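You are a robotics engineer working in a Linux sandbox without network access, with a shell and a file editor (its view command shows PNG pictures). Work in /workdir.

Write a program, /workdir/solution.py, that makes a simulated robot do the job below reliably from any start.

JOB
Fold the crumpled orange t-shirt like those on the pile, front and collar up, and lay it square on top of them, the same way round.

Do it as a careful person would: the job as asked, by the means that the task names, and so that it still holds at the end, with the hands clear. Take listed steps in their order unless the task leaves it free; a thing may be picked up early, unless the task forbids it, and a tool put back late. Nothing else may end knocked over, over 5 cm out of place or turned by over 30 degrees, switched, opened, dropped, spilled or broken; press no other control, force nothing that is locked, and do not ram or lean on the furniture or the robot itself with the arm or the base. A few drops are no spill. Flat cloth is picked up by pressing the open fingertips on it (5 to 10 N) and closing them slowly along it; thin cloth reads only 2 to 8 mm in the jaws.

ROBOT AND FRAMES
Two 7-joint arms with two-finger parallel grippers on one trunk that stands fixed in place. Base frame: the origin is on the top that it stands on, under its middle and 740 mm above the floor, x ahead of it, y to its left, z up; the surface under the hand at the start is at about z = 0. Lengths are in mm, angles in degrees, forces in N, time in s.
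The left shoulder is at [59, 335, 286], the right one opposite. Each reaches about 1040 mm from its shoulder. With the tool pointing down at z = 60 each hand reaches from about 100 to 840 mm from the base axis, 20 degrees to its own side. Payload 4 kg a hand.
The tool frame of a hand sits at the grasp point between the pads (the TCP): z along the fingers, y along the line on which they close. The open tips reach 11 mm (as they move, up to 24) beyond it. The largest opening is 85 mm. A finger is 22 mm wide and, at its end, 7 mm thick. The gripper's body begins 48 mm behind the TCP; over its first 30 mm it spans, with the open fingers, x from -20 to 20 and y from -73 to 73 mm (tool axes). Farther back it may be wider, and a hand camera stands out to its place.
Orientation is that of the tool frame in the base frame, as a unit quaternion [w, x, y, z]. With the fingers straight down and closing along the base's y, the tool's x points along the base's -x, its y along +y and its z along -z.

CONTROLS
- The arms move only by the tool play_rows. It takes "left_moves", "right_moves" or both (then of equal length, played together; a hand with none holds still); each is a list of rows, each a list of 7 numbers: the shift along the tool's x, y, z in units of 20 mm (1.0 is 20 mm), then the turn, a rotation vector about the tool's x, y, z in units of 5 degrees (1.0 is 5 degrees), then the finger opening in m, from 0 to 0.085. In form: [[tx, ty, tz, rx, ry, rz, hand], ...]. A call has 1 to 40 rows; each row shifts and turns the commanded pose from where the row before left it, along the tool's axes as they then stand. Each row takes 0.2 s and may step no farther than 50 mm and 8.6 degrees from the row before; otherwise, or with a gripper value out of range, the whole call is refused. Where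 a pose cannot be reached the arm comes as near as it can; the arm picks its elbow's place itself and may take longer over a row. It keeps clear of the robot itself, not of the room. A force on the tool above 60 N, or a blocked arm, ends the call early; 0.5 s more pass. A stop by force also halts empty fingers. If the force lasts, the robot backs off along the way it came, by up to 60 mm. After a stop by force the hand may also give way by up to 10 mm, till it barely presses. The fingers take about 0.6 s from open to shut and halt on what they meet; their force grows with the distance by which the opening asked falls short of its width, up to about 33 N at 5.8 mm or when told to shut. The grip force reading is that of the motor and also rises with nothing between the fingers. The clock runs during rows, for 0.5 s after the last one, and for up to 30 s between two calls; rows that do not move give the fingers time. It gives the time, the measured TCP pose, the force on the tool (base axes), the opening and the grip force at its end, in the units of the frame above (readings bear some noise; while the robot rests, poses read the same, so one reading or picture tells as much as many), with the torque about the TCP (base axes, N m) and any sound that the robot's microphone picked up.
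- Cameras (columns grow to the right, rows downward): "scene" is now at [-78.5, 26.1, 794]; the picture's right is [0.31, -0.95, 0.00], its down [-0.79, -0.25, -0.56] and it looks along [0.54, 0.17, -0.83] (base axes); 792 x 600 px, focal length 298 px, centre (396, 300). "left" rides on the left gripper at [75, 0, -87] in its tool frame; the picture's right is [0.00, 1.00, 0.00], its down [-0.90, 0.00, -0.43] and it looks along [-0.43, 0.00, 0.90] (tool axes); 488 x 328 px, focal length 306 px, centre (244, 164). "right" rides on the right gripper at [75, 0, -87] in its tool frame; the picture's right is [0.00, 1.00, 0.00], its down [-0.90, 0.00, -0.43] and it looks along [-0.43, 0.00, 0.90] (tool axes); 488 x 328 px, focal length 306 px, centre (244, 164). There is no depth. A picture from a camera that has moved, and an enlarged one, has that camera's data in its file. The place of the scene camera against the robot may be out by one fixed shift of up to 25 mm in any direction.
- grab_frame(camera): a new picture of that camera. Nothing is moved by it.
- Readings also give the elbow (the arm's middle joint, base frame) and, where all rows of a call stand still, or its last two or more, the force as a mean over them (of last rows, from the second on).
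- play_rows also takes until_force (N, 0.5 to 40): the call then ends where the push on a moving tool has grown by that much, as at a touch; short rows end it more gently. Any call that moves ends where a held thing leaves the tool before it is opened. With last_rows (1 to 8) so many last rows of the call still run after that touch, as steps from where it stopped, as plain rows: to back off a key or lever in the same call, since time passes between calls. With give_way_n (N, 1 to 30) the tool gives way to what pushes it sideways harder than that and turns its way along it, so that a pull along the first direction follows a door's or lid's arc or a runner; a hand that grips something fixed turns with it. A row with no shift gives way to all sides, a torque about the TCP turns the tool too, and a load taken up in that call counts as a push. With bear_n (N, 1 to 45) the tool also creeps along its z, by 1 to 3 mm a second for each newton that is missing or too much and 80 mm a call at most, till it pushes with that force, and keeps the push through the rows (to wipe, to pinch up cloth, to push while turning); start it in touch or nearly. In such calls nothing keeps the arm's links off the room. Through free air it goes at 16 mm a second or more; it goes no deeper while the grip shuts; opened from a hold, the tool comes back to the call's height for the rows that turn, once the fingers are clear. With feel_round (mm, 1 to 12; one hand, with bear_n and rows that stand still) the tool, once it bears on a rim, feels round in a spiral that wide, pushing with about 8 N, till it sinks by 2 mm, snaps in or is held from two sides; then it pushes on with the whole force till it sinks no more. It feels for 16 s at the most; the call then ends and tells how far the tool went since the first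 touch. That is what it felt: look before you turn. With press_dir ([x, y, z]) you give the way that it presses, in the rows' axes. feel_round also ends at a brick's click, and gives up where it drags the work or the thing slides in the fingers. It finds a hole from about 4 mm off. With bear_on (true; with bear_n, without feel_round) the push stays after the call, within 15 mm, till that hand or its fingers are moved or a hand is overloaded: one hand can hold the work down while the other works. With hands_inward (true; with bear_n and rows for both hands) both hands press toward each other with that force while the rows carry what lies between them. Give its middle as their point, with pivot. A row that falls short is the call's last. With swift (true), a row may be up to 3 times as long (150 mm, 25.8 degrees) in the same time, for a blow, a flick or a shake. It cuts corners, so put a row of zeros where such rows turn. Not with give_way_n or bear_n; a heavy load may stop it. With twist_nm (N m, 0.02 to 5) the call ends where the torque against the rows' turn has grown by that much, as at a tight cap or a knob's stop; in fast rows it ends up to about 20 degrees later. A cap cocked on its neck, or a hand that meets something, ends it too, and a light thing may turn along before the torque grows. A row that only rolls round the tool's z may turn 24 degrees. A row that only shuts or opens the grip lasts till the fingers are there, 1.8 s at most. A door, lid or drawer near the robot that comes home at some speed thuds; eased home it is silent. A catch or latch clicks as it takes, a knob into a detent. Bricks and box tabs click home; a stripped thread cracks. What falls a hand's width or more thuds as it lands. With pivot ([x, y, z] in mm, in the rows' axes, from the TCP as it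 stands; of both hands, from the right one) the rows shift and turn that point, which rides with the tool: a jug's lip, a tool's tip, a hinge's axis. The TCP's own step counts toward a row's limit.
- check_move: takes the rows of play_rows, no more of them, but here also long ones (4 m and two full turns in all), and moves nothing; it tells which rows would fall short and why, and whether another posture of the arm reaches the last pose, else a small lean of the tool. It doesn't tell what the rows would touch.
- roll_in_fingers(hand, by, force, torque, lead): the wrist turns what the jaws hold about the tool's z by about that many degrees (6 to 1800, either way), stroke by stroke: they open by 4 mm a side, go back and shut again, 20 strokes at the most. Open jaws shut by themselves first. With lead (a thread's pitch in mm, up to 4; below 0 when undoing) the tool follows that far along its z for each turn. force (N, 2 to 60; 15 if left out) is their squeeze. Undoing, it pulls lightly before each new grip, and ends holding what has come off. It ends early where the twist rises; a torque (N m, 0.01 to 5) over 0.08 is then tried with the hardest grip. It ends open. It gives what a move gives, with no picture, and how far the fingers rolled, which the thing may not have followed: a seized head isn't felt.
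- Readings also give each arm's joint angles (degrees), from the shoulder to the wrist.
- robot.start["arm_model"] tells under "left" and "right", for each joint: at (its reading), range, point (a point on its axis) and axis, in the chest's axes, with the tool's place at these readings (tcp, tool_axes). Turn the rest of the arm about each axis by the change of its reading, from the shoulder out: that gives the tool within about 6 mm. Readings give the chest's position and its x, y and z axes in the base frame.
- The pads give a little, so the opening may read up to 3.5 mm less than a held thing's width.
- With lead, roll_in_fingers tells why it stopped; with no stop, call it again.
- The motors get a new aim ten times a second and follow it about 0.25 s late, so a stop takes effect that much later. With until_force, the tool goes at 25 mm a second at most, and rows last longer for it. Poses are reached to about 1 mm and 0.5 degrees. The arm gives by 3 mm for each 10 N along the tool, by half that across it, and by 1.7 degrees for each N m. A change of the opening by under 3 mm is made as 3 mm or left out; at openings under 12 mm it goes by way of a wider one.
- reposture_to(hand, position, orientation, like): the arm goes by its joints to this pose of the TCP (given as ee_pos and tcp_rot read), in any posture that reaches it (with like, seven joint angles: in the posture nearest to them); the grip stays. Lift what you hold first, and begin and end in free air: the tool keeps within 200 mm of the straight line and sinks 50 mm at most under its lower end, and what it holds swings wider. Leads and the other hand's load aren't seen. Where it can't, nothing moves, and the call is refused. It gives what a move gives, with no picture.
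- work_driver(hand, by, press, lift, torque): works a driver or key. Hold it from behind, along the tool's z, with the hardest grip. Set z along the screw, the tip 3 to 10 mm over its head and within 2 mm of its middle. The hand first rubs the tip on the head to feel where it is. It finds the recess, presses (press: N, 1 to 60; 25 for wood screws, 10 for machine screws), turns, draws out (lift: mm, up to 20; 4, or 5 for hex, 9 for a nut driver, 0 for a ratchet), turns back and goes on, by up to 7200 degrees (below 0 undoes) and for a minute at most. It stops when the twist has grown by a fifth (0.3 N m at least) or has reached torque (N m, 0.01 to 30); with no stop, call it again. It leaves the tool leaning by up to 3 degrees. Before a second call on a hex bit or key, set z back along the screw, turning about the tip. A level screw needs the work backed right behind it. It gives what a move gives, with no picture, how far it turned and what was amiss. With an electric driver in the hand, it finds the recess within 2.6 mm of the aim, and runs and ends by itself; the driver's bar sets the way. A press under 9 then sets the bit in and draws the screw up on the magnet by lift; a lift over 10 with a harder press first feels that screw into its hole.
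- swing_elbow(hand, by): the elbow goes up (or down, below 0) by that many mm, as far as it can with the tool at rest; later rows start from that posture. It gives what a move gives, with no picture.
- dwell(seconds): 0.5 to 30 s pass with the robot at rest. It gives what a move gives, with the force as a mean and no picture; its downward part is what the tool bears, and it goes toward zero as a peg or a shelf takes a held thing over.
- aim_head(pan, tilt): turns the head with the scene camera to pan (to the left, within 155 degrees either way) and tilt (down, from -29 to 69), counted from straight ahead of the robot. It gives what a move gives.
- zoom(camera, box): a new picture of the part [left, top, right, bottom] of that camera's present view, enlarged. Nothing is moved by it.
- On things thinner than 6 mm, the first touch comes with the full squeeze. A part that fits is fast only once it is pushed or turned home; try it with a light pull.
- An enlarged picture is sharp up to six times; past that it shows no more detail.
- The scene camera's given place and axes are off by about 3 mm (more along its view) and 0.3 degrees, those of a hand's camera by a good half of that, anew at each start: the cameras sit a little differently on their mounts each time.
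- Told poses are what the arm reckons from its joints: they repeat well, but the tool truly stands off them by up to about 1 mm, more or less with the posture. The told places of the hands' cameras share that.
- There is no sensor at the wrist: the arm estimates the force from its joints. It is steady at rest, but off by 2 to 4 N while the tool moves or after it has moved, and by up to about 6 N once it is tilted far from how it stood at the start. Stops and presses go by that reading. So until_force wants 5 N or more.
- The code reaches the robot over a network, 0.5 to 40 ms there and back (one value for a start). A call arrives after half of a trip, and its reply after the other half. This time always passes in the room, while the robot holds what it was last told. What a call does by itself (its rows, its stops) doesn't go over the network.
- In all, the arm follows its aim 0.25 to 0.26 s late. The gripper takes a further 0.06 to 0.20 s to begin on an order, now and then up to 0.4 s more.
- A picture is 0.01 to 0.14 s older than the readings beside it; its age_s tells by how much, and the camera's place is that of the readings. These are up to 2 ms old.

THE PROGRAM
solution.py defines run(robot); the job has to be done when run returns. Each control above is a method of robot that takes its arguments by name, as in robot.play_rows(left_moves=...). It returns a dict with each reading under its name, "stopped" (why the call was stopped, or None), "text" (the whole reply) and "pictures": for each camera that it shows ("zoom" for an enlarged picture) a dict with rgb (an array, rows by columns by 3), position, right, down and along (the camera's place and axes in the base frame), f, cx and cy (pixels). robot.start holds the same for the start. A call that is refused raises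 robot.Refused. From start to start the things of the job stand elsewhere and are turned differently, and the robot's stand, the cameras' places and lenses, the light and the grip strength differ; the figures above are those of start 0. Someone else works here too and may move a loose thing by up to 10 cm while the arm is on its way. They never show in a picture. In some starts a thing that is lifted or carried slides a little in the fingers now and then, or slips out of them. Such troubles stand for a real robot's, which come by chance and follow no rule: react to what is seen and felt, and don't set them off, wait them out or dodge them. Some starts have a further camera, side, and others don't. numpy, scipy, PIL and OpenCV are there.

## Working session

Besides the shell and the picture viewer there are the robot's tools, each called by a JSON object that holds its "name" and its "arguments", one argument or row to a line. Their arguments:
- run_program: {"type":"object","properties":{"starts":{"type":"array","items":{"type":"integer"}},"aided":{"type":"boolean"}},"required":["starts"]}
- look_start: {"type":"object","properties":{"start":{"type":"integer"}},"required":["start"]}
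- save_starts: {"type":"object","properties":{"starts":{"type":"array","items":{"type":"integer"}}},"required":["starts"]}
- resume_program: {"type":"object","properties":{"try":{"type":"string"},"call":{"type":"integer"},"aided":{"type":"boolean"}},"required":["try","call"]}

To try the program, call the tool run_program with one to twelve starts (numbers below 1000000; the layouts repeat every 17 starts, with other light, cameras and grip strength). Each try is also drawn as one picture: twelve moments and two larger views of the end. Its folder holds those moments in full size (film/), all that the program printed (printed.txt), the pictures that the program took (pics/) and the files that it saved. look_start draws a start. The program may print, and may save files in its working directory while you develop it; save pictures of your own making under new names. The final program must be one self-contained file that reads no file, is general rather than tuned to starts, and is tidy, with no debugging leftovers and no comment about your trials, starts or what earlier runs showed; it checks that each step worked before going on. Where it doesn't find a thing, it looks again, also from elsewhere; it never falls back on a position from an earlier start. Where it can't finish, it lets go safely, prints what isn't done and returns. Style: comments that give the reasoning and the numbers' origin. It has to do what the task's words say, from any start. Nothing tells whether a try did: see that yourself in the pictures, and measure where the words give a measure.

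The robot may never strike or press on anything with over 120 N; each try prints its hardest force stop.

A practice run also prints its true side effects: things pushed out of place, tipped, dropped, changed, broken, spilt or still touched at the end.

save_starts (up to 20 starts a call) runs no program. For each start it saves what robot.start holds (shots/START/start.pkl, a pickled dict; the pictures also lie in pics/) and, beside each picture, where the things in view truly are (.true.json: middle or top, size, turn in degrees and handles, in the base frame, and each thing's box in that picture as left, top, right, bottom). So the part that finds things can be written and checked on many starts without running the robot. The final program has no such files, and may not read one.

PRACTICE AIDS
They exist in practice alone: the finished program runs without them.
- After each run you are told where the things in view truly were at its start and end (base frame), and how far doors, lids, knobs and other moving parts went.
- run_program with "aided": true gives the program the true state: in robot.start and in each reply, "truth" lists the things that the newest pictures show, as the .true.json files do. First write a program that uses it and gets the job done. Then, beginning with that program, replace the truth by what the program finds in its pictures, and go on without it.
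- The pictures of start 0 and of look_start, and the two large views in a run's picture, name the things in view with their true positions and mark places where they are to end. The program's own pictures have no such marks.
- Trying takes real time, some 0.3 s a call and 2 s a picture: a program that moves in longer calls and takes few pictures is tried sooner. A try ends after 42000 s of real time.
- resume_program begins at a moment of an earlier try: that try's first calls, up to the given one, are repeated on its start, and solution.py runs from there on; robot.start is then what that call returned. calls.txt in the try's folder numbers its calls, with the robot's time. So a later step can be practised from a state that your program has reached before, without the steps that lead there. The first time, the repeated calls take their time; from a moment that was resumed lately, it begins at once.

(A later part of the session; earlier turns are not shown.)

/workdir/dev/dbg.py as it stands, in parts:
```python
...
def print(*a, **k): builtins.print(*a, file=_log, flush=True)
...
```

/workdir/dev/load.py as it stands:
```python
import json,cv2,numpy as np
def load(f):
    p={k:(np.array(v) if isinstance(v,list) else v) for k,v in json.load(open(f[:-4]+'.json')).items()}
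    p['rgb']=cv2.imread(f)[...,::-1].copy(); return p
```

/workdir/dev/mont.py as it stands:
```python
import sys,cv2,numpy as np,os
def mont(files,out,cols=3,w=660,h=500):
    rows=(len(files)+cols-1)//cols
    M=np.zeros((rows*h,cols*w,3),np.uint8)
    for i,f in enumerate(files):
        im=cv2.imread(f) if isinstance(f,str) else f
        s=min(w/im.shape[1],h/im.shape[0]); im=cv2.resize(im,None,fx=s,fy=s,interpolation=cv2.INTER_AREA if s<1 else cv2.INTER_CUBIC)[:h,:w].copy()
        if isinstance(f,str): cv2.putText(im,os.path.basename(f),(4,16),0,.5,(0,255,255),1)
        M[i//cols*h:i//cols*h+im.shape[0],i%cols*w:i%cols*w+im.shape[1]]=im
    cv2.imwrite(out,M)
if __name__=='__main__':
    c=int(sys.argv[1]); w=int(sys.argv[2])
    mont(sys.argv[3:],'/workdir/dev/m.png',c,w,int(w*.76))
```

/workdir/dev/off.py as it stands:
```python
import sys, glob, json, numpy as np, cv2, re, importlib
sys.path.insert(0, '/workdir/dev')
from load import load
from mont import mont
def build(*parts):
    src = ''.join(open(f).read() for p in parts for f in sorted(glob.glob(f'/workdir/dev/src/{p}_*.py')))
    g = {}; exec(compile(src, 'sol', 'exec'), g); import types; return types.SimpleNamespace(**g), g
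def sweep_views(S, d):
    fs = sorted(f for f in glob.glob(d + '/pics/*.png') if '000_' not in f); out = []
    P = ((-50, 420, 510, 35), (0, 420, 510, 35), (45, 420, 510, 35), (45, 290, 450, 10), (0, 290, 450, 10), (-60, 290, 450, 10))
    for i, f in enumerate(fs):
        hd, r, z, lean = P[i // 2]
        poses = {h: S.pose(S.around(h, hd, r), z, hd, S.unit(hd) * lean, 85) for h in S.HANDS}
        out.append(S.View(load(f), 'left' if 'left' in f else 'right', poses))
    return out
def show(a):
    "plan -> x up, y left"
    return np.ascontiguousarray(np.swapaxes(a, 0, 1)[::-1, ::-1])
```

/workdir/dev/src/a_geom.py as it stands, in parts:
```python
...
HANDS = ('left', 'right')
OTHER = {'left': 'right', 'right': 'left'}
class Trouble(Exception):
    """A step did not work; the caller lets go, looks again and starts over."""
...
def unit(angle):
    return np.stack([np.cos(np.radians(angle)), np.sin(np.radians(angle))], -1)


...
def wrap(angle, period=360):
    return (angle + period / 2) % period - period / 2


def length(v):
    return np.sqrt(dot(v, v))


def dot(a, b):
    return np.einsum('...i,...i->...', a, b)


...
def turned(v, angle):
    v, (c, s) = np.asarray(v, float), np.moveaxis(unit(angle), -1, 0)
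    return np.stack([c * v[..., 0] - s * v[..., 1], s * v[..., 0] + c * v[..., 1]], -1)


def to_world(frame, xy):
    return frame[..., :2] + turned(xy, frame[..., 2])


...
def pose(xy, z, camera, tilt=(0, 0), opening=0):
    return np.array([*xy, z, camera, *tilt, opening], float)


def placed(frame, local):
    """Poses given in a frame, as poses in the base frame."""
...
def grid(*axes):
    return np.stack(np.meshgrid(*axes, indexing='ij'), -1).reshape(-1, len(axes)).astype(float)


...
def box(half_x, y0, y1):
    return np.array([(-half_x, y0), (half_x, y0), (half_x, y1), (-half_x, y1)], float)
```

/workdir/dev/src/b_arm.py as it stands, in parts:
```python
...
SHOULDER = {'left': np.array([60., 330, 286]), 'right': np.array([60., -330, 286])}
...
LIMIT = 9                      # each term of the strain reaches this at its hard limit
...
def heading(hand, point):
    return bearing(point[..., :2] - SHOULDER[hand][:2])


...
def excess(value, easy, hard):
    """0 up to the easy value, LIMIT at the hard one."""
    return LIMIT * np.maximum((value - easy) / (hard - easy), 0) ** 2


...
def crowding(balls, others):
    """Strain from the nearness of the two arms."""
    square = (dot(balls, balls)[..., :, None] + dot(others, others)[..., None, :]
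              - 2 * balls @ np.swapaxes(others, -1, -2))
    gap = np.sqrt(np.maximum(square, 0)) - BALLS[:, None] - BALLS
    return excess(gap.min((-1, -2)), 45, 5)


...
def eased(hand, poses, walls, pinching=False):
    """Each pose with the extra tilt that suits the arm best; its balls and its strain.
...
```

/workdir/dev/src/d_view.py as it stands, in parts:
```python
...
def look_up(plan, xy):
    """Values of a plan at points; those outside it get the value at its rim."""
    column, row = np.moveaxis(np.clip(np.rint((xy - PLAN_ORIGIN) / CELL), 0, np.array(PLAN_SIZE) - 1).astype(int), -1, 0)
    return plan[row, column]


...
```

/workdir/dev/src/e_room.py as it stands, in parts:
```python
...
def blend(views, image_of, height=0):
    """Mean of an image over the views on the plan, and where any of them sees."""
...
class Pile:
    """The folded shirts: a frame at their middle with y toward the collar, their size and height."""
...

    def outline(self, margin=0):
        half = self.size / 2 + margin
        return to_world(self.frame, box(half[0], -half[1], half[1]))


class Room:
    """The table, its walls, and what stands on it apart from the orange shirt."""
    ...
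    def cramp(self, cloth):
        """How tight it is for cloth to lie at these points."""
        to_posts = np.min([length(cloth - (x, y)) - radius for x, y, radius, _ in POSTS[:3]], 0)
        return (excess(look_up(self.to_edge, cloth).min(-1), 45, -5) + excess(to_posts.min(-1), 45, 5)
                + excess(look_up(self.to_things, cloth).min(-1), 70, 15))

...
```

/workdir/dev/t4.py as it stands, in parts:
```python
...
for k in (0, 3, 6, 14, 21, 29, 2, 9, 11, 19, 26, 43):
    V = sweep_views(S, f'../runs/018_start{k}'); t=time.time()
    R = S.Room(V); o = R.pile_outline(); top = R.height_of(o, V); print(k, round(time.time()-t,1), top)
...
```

View /workdir/dev/m.png

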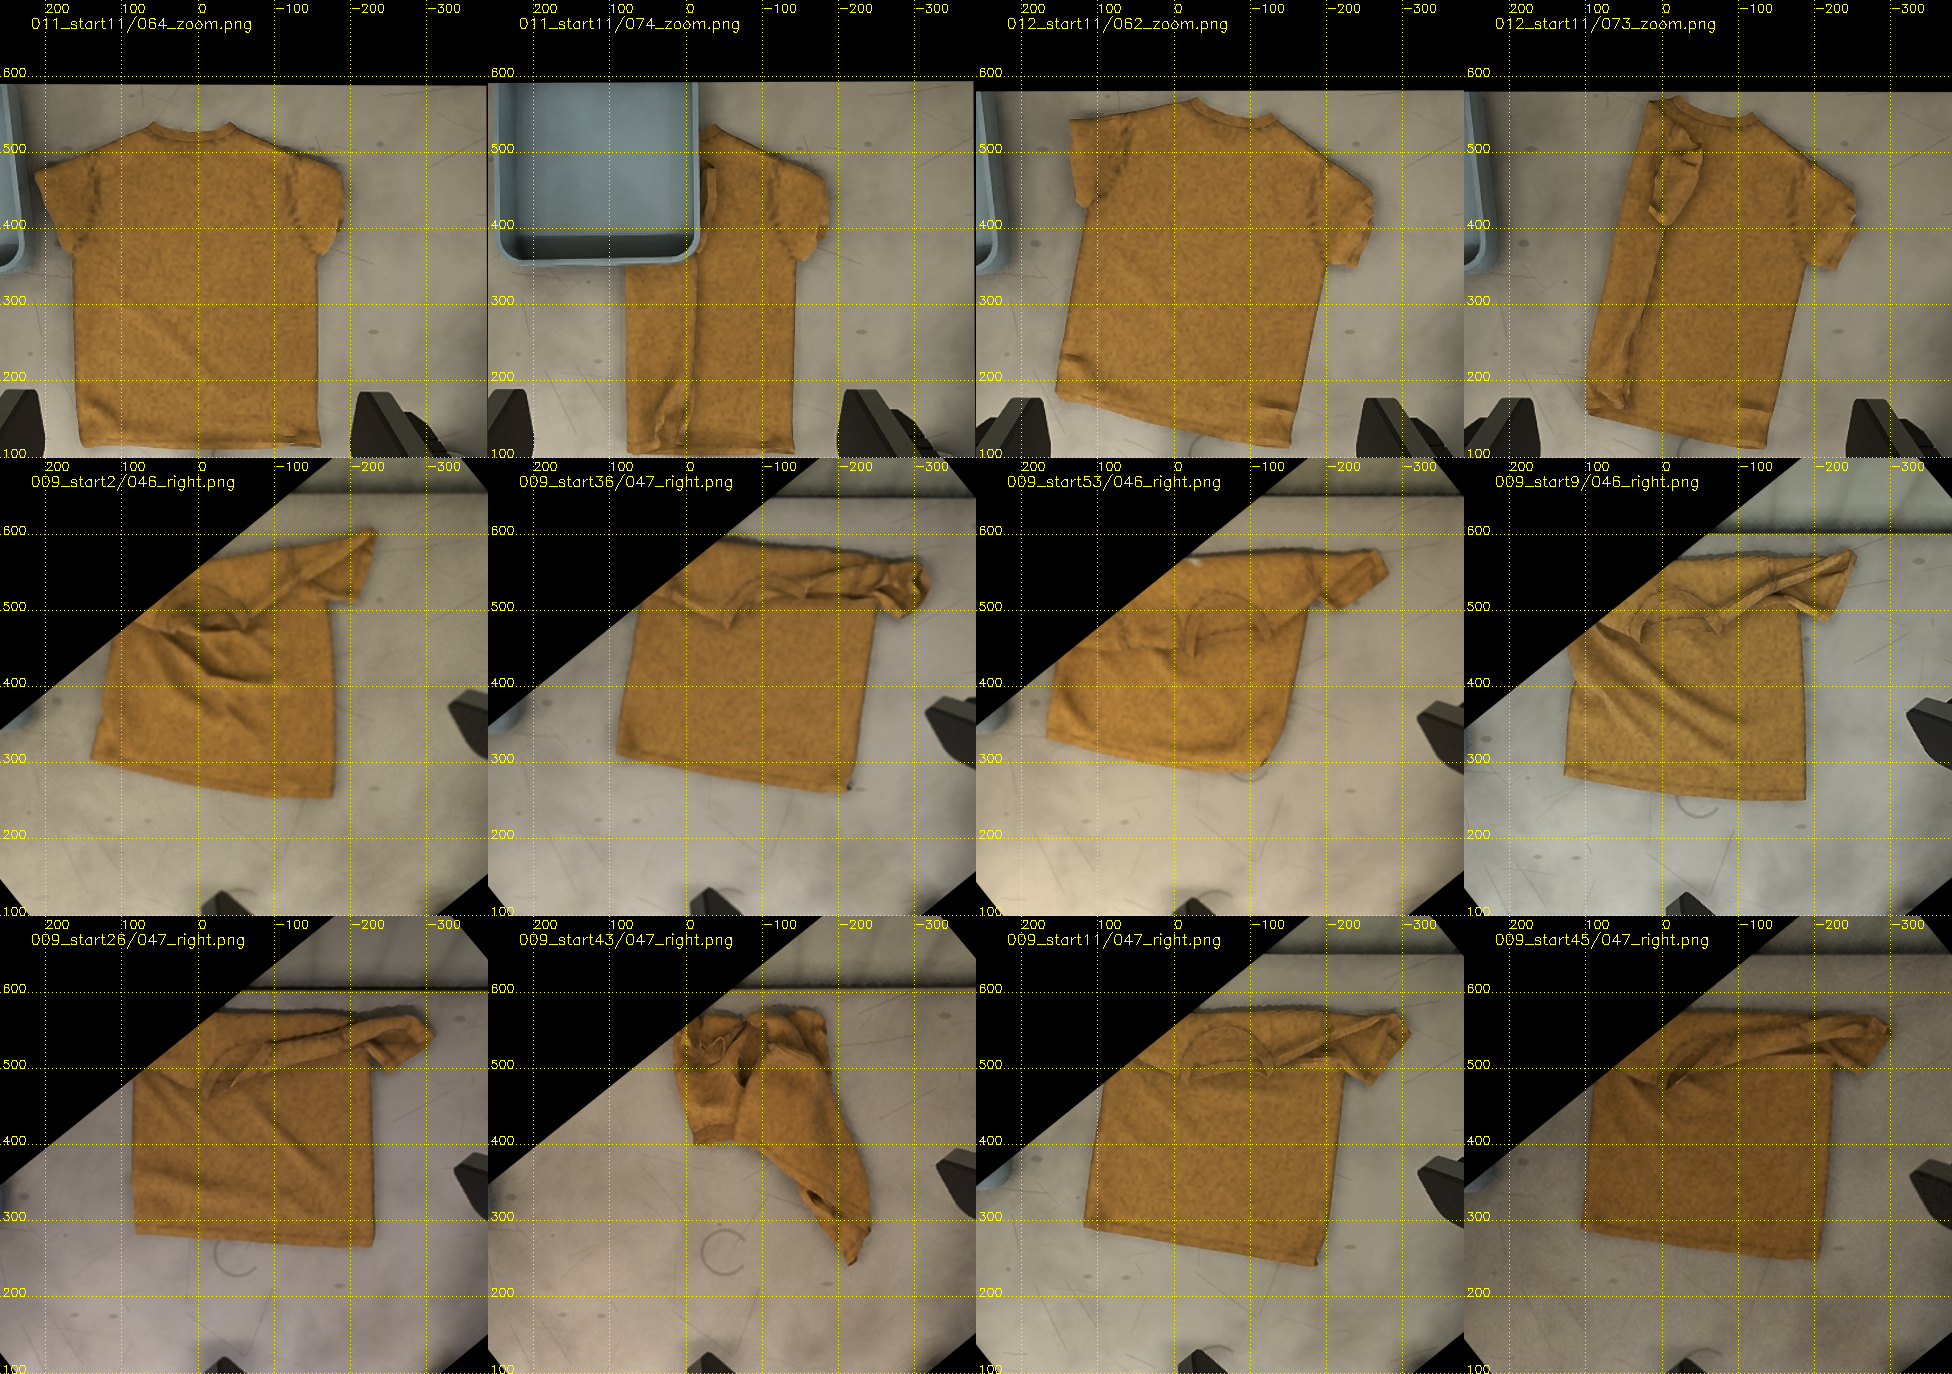

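```bash
cd /workdir/dev/src
cat > f_plan.py <<'E'
# ----------------------------------------------------------------- strokes
# The shirt's right half, lying flat: x from its middle, y from its hem.  These
# are the measures of the small t-shirt, taken from pictures of it laid out.
HEM, ARMPIT, SLEEVE, SEAM, NECK, NAPE = 160, (161, 252), (205, 360), (130, 392), (50, 428), (0, 413)

# A stroke gives each hand that takes part a list of poses in some frame, as a
# rule a grip and then the way along which the cloth is led.
SPARE = 11         # the outer finger comes down this far outside the cloth's edge
THIN, THICK = 39, 51   # openings for a few layers and for the whole folded shirt


def grip(edge, inward, opening=THIN, lean=2):
    """The pose of a pinch on an edge: its inner finger stays, its outer one sweeps the edge in.

    On a stack the fingers lean, so that the outer one is on the table while the
    inner one is on top of the cloth.
    """
    along = unit(inward)
    return pose(np.asarray(edge) + along * (opening - SPARE), max(2.5, .45 * lean), inward + 90, along * lean, opening)


def way(inward, points, tilt=(0, 0)):
    return [pose(p[:2], p[2], inward + 90, tilt) for p in points]


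def arc(start, end, height, inward, count):
    """Half an ellipse from one point over to another."""
    angles = np.linspace(0, np.pi, count + 1)[1:, None]
    start, end = np.asarray(start, float), np.asarray(end, float)
    return way(inward, start + (end - start) * (1 - np.cos(angles)) / 2 + np.sin(angles) * [0, 0, height])


def pair(side):
    """Each hand with the sign of its x, given that of the left one."""
    return ('left', side), ('right', -side)


def drag(hand):
    """Hang the shirt from one point and draw it down along -y: its lowest point trails."""
    return {hand: way(90, [(0, 440, 496), (0, 220, 255), (0, 0, 12)])}


def spread(side, span):
    """Hang it from two tips and draw it down along -y, so that it falls open behind the hands."""
    return {h: way(90 + 90 * s, [(s * span / 2, 360, 400), (s * span / 2, 180, 195), (s * span / 2, 0, 11)])
            for h, s in pair(side)}


def lay_by_hem(side, span=2 * HEM - 24):
    """The collar touches first; the hands travel the shirt's length, or a pleat would be left across it."""
    return {h: way(90, [(s * span / 2, y, z) for y, z in ((447, 426), (242, 216), (47, 24), (22, 9))])
            for h, s in pair(side)}


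def fold_side(side, sleeve_hand, half_width, sleeve=(SLEEVE[0], SLEEVE[1] - 14), hem=(HEM, 14), count=2):
    """Fold one side in by its sleeve and its hem corner; the bend takes up 18 mm of cloth."""
    stroke = {}
    for hand, (x, y) in ((sleeve_hand, sleeve), (OTHER[sleeve_hand], hem)):
        first = grip((side * x, y), 90 + 90 * side)
        end = side * (2 * half_width + 18) - first[0]
        stroke[hand] = [first, *arc(first[:3], (end, y, 11), .3 * abs(end - first[0]), 90 + 90 * side, count)]
    return stroke


def turn_over(side, sleeve_hand):
    """Lay the shirt across, hanging from the sleeve and the hem corner that end on this side."""
    return {hand: way(90 + 90 * side, [(-side * 230, y, 420), (0, y, 200), (side * x, y, 11)])
            for hand, (x, y) in ((sleeve_hand, (SLEEVE[0] - 20, 345)), (OTHER[sleeve_hand], (HEM - 20, 14)))}


def tow(side, half_span, distance):
    """Draw the strip nearer by its hem."""
    grips = {h: grip((s * half_span, 0), 90, lean=4) for h, s in pair(side)}
    return {h: [g, *way(90, [(g[0], g[1] - distance, 9)])] for h, g in grips.items()}


def fold_in_half(side, half_span, edges=(412, 412), count=2):
    """Take the strip by its shoulders and bring them over to the hem."""
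    stroke = {}
    for (hand, s), edge in zip(pair(side), edges):
        first = grip((s * half_span, edge), -90, lean=6)
        x = s * (half_span + 3)                    # a little wider keeps the collar edge taut
        stroke[hand] = [first, *arc((x, first[1], 16), (x, 38, 26), 150, -90, count)]
    return stroke


def take_packet(side, half_span, size):
    """Take the folded shirt (frame at its middle, y to the collar) by its collar end and let it hang."""
    return {h: [grip((s * half_span, size / 2), -90, THICK, 9),
                *way(-90, [(s * half_span, size / 2 - 60, 76), (s * half_span, size / 2 - 150, size + 30)])]
            for h, s in pair(side)}


def lay_packet(side, half_span, size, top):
    """Set its fold down, then swing its collar end down round it: nothing slides on what lies below."""
    hang = size - (THICK - SPARE)
    steps = ((0, hang + 60), (0, hang + 12), (25, hang - 3), (.5 * hang, .79 * hang), (.87 * hang, .42 * hang), (hang + 10, 24))
    return {h: way(-90, [(s * half_span, y - size / 2 - 12, top + z) for y, z in steps], (0, -15)) for h, s in pair(side)}


def put(frame, *strokes):
    """Strokes, one after the other, in a frame or in each of many frames."""
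    return {h: placed(np.asarray(frame)[..., None, :], np.concatenate([s[h] for s in strokes])) for h in strokes[0]}


def joined(first, second):
    return {h: np.concatenate([first[h], np.broadcast_to(second[h], first[h].shape[:-2] + second[h].shape[-2:])], -2)
            for h in first}


def moved(frames, x, y, turn=0):
    return np.concatenate([to_world(frames, np.array([x, y], float)), frames[..., 2:] + turn], -1)


def rate(room, stroke):
    """Strain of a stroke with each camera on its better side; and the stroke so turned."""
    fits = {}
    for hand, poses in stroke.items():
        both = np.stack([poses, poses + [0, 0, 0, 180, 0, 0, 0]], -3)
        if len(stroke) == 2:
            # A camera that stands out toward a near hand needs both hands to lean apart.
            across = (stroke[OTHER[hand]] - poses)[..., None, :, :2]
            facing = (dot(unit(both[..., 3]), across) > .7 * length(across)) & (length(across) < 220)
            both[..., 4:6] += 14 * facing[..., None] * unit(both[..., 3])
        grips = int(poses[..., 0, 6].max() > 0)
        parts = [eased(hand, both[..., :grips, :], room.walls, True), eased(hand, both[..., grips:, :], room.walls)]
        both, balls, strain = (np.concatenate(p, axis) for p, axis in zip(zip(*parts), (-2, -3, -1)))
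        roll = np.unwrap(wrap(both[..., 3] - heading(hand, both)), period=360)
        low = both[..., 2] < 40
        strain = (strain + excess(abs(roll), 160, 185) + low * excess(look_up(room.to_things, both[..., :2]), 85, 40)
                  + low * excess(look_up(room.to_edge, both[..., :2]), 45, 10))
        fits[hand] = both, balls, strain
    if len(stroke) == 1:
        total = strain[..., :, None, :]
    else:
        (_, left_balls, left), (_, right_balls, right) = fits['left'], fits['right']
        total = (left[..., :, None, :] + right[..., None, :, :]
                 + crowding(left_balls[..., :, None, :, :, :], right_balls[..., None, :, :, :, :]))
    total = (total.max(-1) + total.mean(-1)) / 2
    if total.ndim > 2:
        return total.min((-1, -2)), None
    sides = dict(zip([h for h in HANDS if h in stroke], np.unravel_index(total.argmin(), total.shape)))
    return total.min(), {h: fits[h][0][sides[h]] for h in stroke}


def least(room, *strokes):
    return np.min([rate(room, stroke)[0] for stroke in strokes], 0)


def patch(half_widths):
    """Points that cover a shape given as (y, half width) pairs."""
    rows, widths = np.array(half_widths, float).T
    rows_at = np.unique(np.r_[rows, np.arange(rows[0], rows[-1], 60)])
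    return np.array([(share * np.interp(y, rows, widths), y) for y in rows_at for share in np.linspace(-1, 1, 7)])


def best_frame(room, cloth, costs):
    """The frame on the table in which the cloth has room and the strokes strain the arms least."""
    def ranked(frames, keep):
        total = room.cramp(to_world(frames[:, None], cloth))
        for cost, count in zip([None, *costs], np.geomspace(keep, keep / 10, len(costs) + 1)):
            total = total + (cost(frames) if cost else 0)
            order = np.argsort(total)[:int(count)]
            frames, total = frames[order], total[order]
        return frames, total

    spots = grid(np.arange(0, 900, 35), np.arange(-800, 800, 35))
    spots = spots[(look_up(room.to_edge, spots) > 0)
                  & (np.max([length(spots - SHOULDER[h][:2]) for h in HANDS], 0) < 1000)]
    frames = np.array([(*spot, turn) for spot in spots for turn in range(0, 360, 10)], float)
    frames, total = ranked(frames[room.cramp(to_world(frames[:, None], cloth)) < 2 * LIMIT], 4000)
    if not len(frames):
        raise Trouble('there is no room on the table')
    frames, total = ranked((frames[:4, None] + grid((-14, 0, 14), (-14, 0, 14), (-4, 0, 4))).reshape(-1, 3), 1000)
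    return frames[0], total[0]


DRAGGED = patch(((-25, 40), (250, 125), (480, 100)))
SPREAD = patch(((-30, 240), (60, 225), (110, 170), (325, 165)))
FLAT = patch(((0, HEM), (250, HEM + 10), (360, SLEEVE[0]), (NECK[1], 60)))
STRIP = patch(((0, 92), (NECK[1], 92)))
TOWS = (0, 70, 140, 210)


class Layout:
    """Where on the table each step is done."""

    def __init__(self, room, pile):
        self.room, self.pile = room, pile
        self.choose_pile_place()
        # Folding in half turns the collar end round, so the hands' sides swap between the two frames.
        side, half = -self.side, pile.size[0] / 2
        self.flat = best_frame(room, FLAT, [
            lambda f: least(room, put(f, lay_by_hem(side))),
            lambda f: least(room, *[put(f, fold_side(1, h, half)) for h in HANDS]),
            lambda f: least(room, *[put(f, fold_side(-1, h, half)) for h in HANDS]),
            lambda f: np.min([self.finishing(f, distance) for distance in TOWS], 0)])
        self.drags = {h: best_frame(room, DRAGGED, [
            lambda f: least(room, put(f, drag(h))),
            lambda f: least(room, put(f, {h: [grip((0, -20), 90)], OTHER[h]: [grip((0, 470), -90)]})),
            lambda f: least(room, put(f, {OTHER[h]: [grip((0, 280), -90)]}))]) for h in HANDS}
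        self.spread = min(((*best_frame(room, SPREAD, [
            lambda f: least(room, put(f, spread(side, 440))),
            lambda f: least(room, put(f, {h: [grip((s * 148, 300), -90)] for h, s in pair(side)})),
            *[lambda f, h=h, s=s: least(room, put(f, {h: [grip((s * 90, 320), -90 - s * 35)],
                                                      OTHER[h]: [grip((-s * 220, 0), 90 - s * 55)]}))
              for h, s in pair(side)]]), side) for side in (-1, 1)), key=lambda found: found[1])

    def onto_pile(self, side, frame):
        return put(frame, lay_packet(side, self.pile.size[0] / 2 - 24, self.pile.size[1], self.pile.top))

    def choose_pile_place(self):
        """Which hand takes which side of the pile, and how far the pile must slide for both to reach it."""
        shifts = np.array([(0, 0)] + [unit(a) * d for a in (0, 90, 180, 270) for d in range(40, 321, 40)])
        frames = np.array([moved(self.pile.frame, *shift) for shift in shifts])
        price = 6 * (length(shifts) > 0) + length(shifts) / 80
        price += excess(look_up(self.room.to_edge, to_world(frames[:, None], self.pile.local())).min(-1), 20, -5)
        costs = {side: price + least(self.room, self.onto_pile(side, frames)) for side in (-1, 1)}
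        print(np.c_[shifts, costs[-1], costs[1]].round(1).T)
        self.side = min(costs, key=lambda side: costs[side].min())
        self.shift = shifts[costs[self.side].argmin()]

    def finishing(self, frames, distance):
        """Strain of the last steps if the strip is first towed this far."""
        half, size = self.pile.size[0] / 2, self.pile.size[1]
        towed = moved(frames, 0, -distance)
        carry = joined(put(moved(towed, 0, size / 2, 180), take_packet(self.side, half - 24, size)),
                       self.onto_pile(self.side, moved(self.pile.frame, *self.shift)))
        carry = {h: poses[..., [0, 2, 3, -1], :] for h, poses in carry.items()}
        cost = least(self.room, put(towed, fold_in_half(-self.side, half - 16))) + least(self.room, carry)
        if distance:
            cost = cost + 2 + least(self.room, put(frames, tow(-self.side, half - 20, distance)))
        return cost + self.room.cramp(to_world(towed[..., None, :], STRIP))


E
python3 - <<'E'
s=open('e_room.py').read()
s=s.replace('''    def outline(self, margin=0):
        half = self.size / 2 + margin
        return to_world(self.frame, box(half[0], -half[1], half[1]))
''','''    def local(self, margin=0):
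        half = self.size / 2 + margin
        return box(half[0], -half[1], half[1])

    def outline(self, margin=0):
        return to_world(self.frame, self.local(margin))
''')
open('e_room.py','w').write(s)
E
cd ..; cat > t5.py <<'E'
from off import *
import time, pickle
S, g = build('[a-f]'); np.set_printoptions(precision=1, suppress=True, linewidth=250)
ims = []
for k, fr in ((0, (655, 484, 46)), (14, (619, 448, 46)), (2, (129, -555, -89)), (9, (79, -505, -89))):
    V = sweep_views(S, f'../runs/018_start{k}'); R = S.Room(V); t = time.time()
    pile = S.Pile(np.array(fr, float), np.array([185., 221]), 42)
    L = S.Layout(R, pile); print(k, 'time', round(time.time() - t, 1), 'side', L.side, 'shift', L.shift, '\nflat', L.flat, '\ndrags', L.drags, '\nspread', L.spread)
    f = L.flat[0]; side = -L.side
    print('  cramp', R.cramp(S.to_world(f, S.FLAT)), 'hem', S.least(R, S.put(f, S.lay_by_hem(side))), 'sides', [[S.least(R, S.put(f, S.fold_side(s, h, 92))).round(1) for h in S.HANDS] for s in (1, -1)], 'fin', [L.finishing(f, d).round(1) for d in S.TOWS])
    col, seen = S.blend(V, lambda v: v.colour); col = np.ascontiguousarray(col[..., ::-1].astype('u1'))
    def poly(p, c): cv2.polylines(col, [cv2.convexHull(((p - S.PLAN_ORIGIN) / 2).astype('i'))], True, c, 2)
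    poly(S.to_world(f, S.FLAT), (0, 0, 255)); poly(S.to_world(L.spread[0], S.SPREAD), (255, 0, 0))
    for h, c in (('left', (0, 255, 255)), ('right', (255, 0, 255))): poly(S.to_world(L.drags[h][0], S.DRAGGED), c)
    ims.append(show(col))
mont(ims, 'm.png', 2, 990, 740)
E
python3 t5.py
```

```text
[[   0.    40.    80.   120.   160.   200.   240.   280.   320.     0.     0.     0.     0.     0.     0.     0.     0.   -40.   -80.  -120.  -160.  -200.  -240.  -280.  -320.    -0.    -0.    -0.    -0.    -0.    -0.    -0.    -0. ]
 [   0.     0.     0.     0.     0.     0.     0.     0.     0.    40.    80.   120.   160.   200.   240.   280.   320.     0.     0.     0.     0.     0.     0.     0.     0.   -40.   -80.  -120.  -160.  -200.  -240.  -280.  -320. ]
 [ 188.3  298.4  433.1  599.5  796.6 1026.2 1283.  1620.9 2047.7  216.   239.2  265.9  294.5  335.6  384.3  442.   518.6  121.9   79.8   70.8   83.2   84.9   82.4   63.5   65.4  181.5  169.9  177.   253.3  362.3  517.3  737.2  996. ]
 [   1.6   11.2   18.7   53.8  119.7  216.5  350.9  568.9  865.5    7.9    9.6   11.3   11.9   16.2   25.7   41.9   67.8    7.3    7.6    7.9    8.1    8.6   10.    10.5   11.1    8.3    9.3   23.9   85.2  189.2  338.5  537.8  775.5]]
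0 time 6.3 side 1 shift [0. 0.] 
flat (array([140., 299., 226.]), np.float64(26.555081883372758)) 
drags {'left': (array([420., 460., 150.]), np.float64(0.1424962206269282)), 'right': (array([154.,  54., 300.]), np.float64(1.0975417129640679))} 
spread (array([259., 334., 236.]), np.float64(0.21478016248057719), -1)
  cramp 2.423449049126158 hem 1.6711837932088787 sides [[np.float64(3.8), np.float64(9.9)], [np.float64(1.5), np.float64(4.3)]] fin [np.float64(17.2), np.float64(98.2), np.float64(125.2), np.float64(135.9)]
[[   0.    40.    80.   120.   160.   200.   240.   280.   320.     0.     0.     0.     0.     0.     0.     0.     0.   -40.   -80.  -120.  -160.  -200.  -240.  -280.  -320.    -0.    -0.    -0.    -0.    -0.    -0.    -0.    -0. ]
 [   0.     0.     0.     0.     0.     0.     0.     0.     0.    40.    80.   120.   160.   200.   240.   280.   320.     0.     0.     0.     0.     0.     0.     0.     0.   -40.   -80.  -120.  -160.  -200.  -240.  -280.  -320. ]
 [ 101.   172.3  268.1  394.3  551.8  741.3  969.5 1262.  1651.9  121.1  136.5  152.5  174.7  207.5  244.5  284.8  351.    74.9   70.4   83.6   87.    74.7   63.4   65.2   48.3  101.    92.6   99.5  159.   278.4  429.3  633.   895.8]
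 [   0.7    8.2   10.1   15.6   42.   100.3  198.1  376.6  641.2    7.4    8.4    8.7    9.3   11.7   14.    19.3   32.1    7.1    7.2    7.6    8.8    9.5   10.    10.6   10.9    7.2    7.7   22.2   83.6  187.6  335.7  536.1  775.2]]
14 time 6.1 side 1 shift [0. 0.] 
flat (array([140., 299., 226.]), np.float64(26.21727630134603)) 
drags {'left': (array([364., 551., 166.]), np.float64(0.14636731695389932)), 'right': (array([161., -16., 306.]), np.float64(1.4223726618574795))} 
spread (array([231., 299., 234.]), np.float64(0.5597345008634828), -1)
  cramp 2.423449049126158 hem 1.6711837932088787 sides [[np.float64(3.8), np.float64(9.9)], [np.float64(1.5), np.float64(4.3)]] fin [np.float64(16.8), np.float64(97.9), np.float64(125.1), np.float64(135.7)]
[[   0.    40.    80.   120.   160.   200.   240.   280.   320.     0.     0.     0.     0.     0.     0.     0.     0.   -40.   -80.  -120.  -160.  -200.  -240.  -280.  -320.    -0.    -0.    -0.    -0.    -0.    -0.    -0.    -0. ]
 [   0.     0.     0.     0.     0.     0.     0.     0.     0.    40.    80.   120.   160.   200.   240.   280.   320.     0.     0.     0.     0.     0.     0.     0.     0.   -40.   -80.  -120.  -160.  -200.  -240.  -280.  -320. ]
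 [  41.    16.5   36.4   61.    69.4   63.    69.5  174.2  374.7   29.9    8.8    8.6    9.     9.1    9.8   10.6   11.2   58.    44.9   60.9   48.4   22.8   19.2   33.    44.2   67.9   47.3   59.2  135.1  253.4  404.9  574.7  804.1]
 [  73.    76.2  117.8  197.9  308.3  448.1  616.4  846.2 1154.4   71.6   67.3   66.1   67.1   70.6   79.3   92.9  125.1   73.3   74.    63.6   70.5   82.5   71.7   71.6   77.    82.9   82.    97.2  152.2  252.5  396.7  586.5  834.1]]
2 time 8.2 side -1 shift [  0. 120.] 
flat (array([ 455., -254.,   44.]), np.float64(8.147363017816978)) 
drags {'left': (array([ 560., -135.,   66.]), np.float64(0.09793000405558808)), 'right': (array([ 476., -464.,   16.]), np.float64(0.09375))} 
spread (array([ 210., -289.,  304.]), np.float64(1.568178058342885), -1)
  cramp 0.2111722081899643 hem 0.6959983131050369 sides [[np.float64(0.2), np.float64(23.8)], [np.float64(0.9), np.float64(18.3)]] fin [np.float64(6.1), np.float64(56.6), np.float64(168.2), np.float64(371.2)]
[[   0.    40.    80.   120.   160.   200.   240.   280.   320.     0.     0.     0.     0.     0.     0.     0.     0.   -40.   -80.  -120.  -160.  -200.  -240.  -280.  -320.    -0.    -0.    -0.    -0.    -0.    -0.    -0.    -0. ]
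 [   0.     0.     0.     0.     0.     0.     0.     0.     0.    40.    80.   120.   160.   200.   240.   280.   320.     0.     0.     0.     0.     0.     0.     0.     0.   -40.   -80.  -120.  -160.  -200.  -240.  -280.  -320. ]
 [  65.3   65.8   54.5   48.    73.    79.3   72.   108.8  262.6   52.2   55.    26.9   11.6    9.     9.4   10.    10.6   55.3   46.8   27.1   18.7   19.8   48.1   48.5   39.8   51.4   47.7   59.5  154.2  235.5  378.   586.8  805.6]
 [  67.7   77.4   79.4  115.6  177.3  282.4  418.1  620.4  886.3   72.4   72.4   78.6   73.9   77.1   64.7   62.2   69.5   71.3   65.5   67.7   63.7   72.3   81.1   71.6   74.8   79.7   95.3  104.1  163.9  272.7  413.9  603.7  842.6]]
9 time 6.5 side -1 shift [  0. 200.] 
flat (array([ 434., -275.,   40.]), np.float64(11.43805143117747)) 
drags {'left': (array([406.,  96., 184.]), np.float64(0.8735613725178519)), 'right': (array([ 441., -464.,   36.]), np.float64(0.09375))} 
spread (array([ 189., -289.,  300.]), np.float64(5.438030176154339), -1)
  cramp 0.0 hem 0.8920355886243455 sides [[np.float64(0.7), np.float64(20.2)], [np.float64(1.9), np.float64(20.9)]] fin [np.float64(7.9), np.float64(79.7), np.float64(212.4), np.float64(461.0)]
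```

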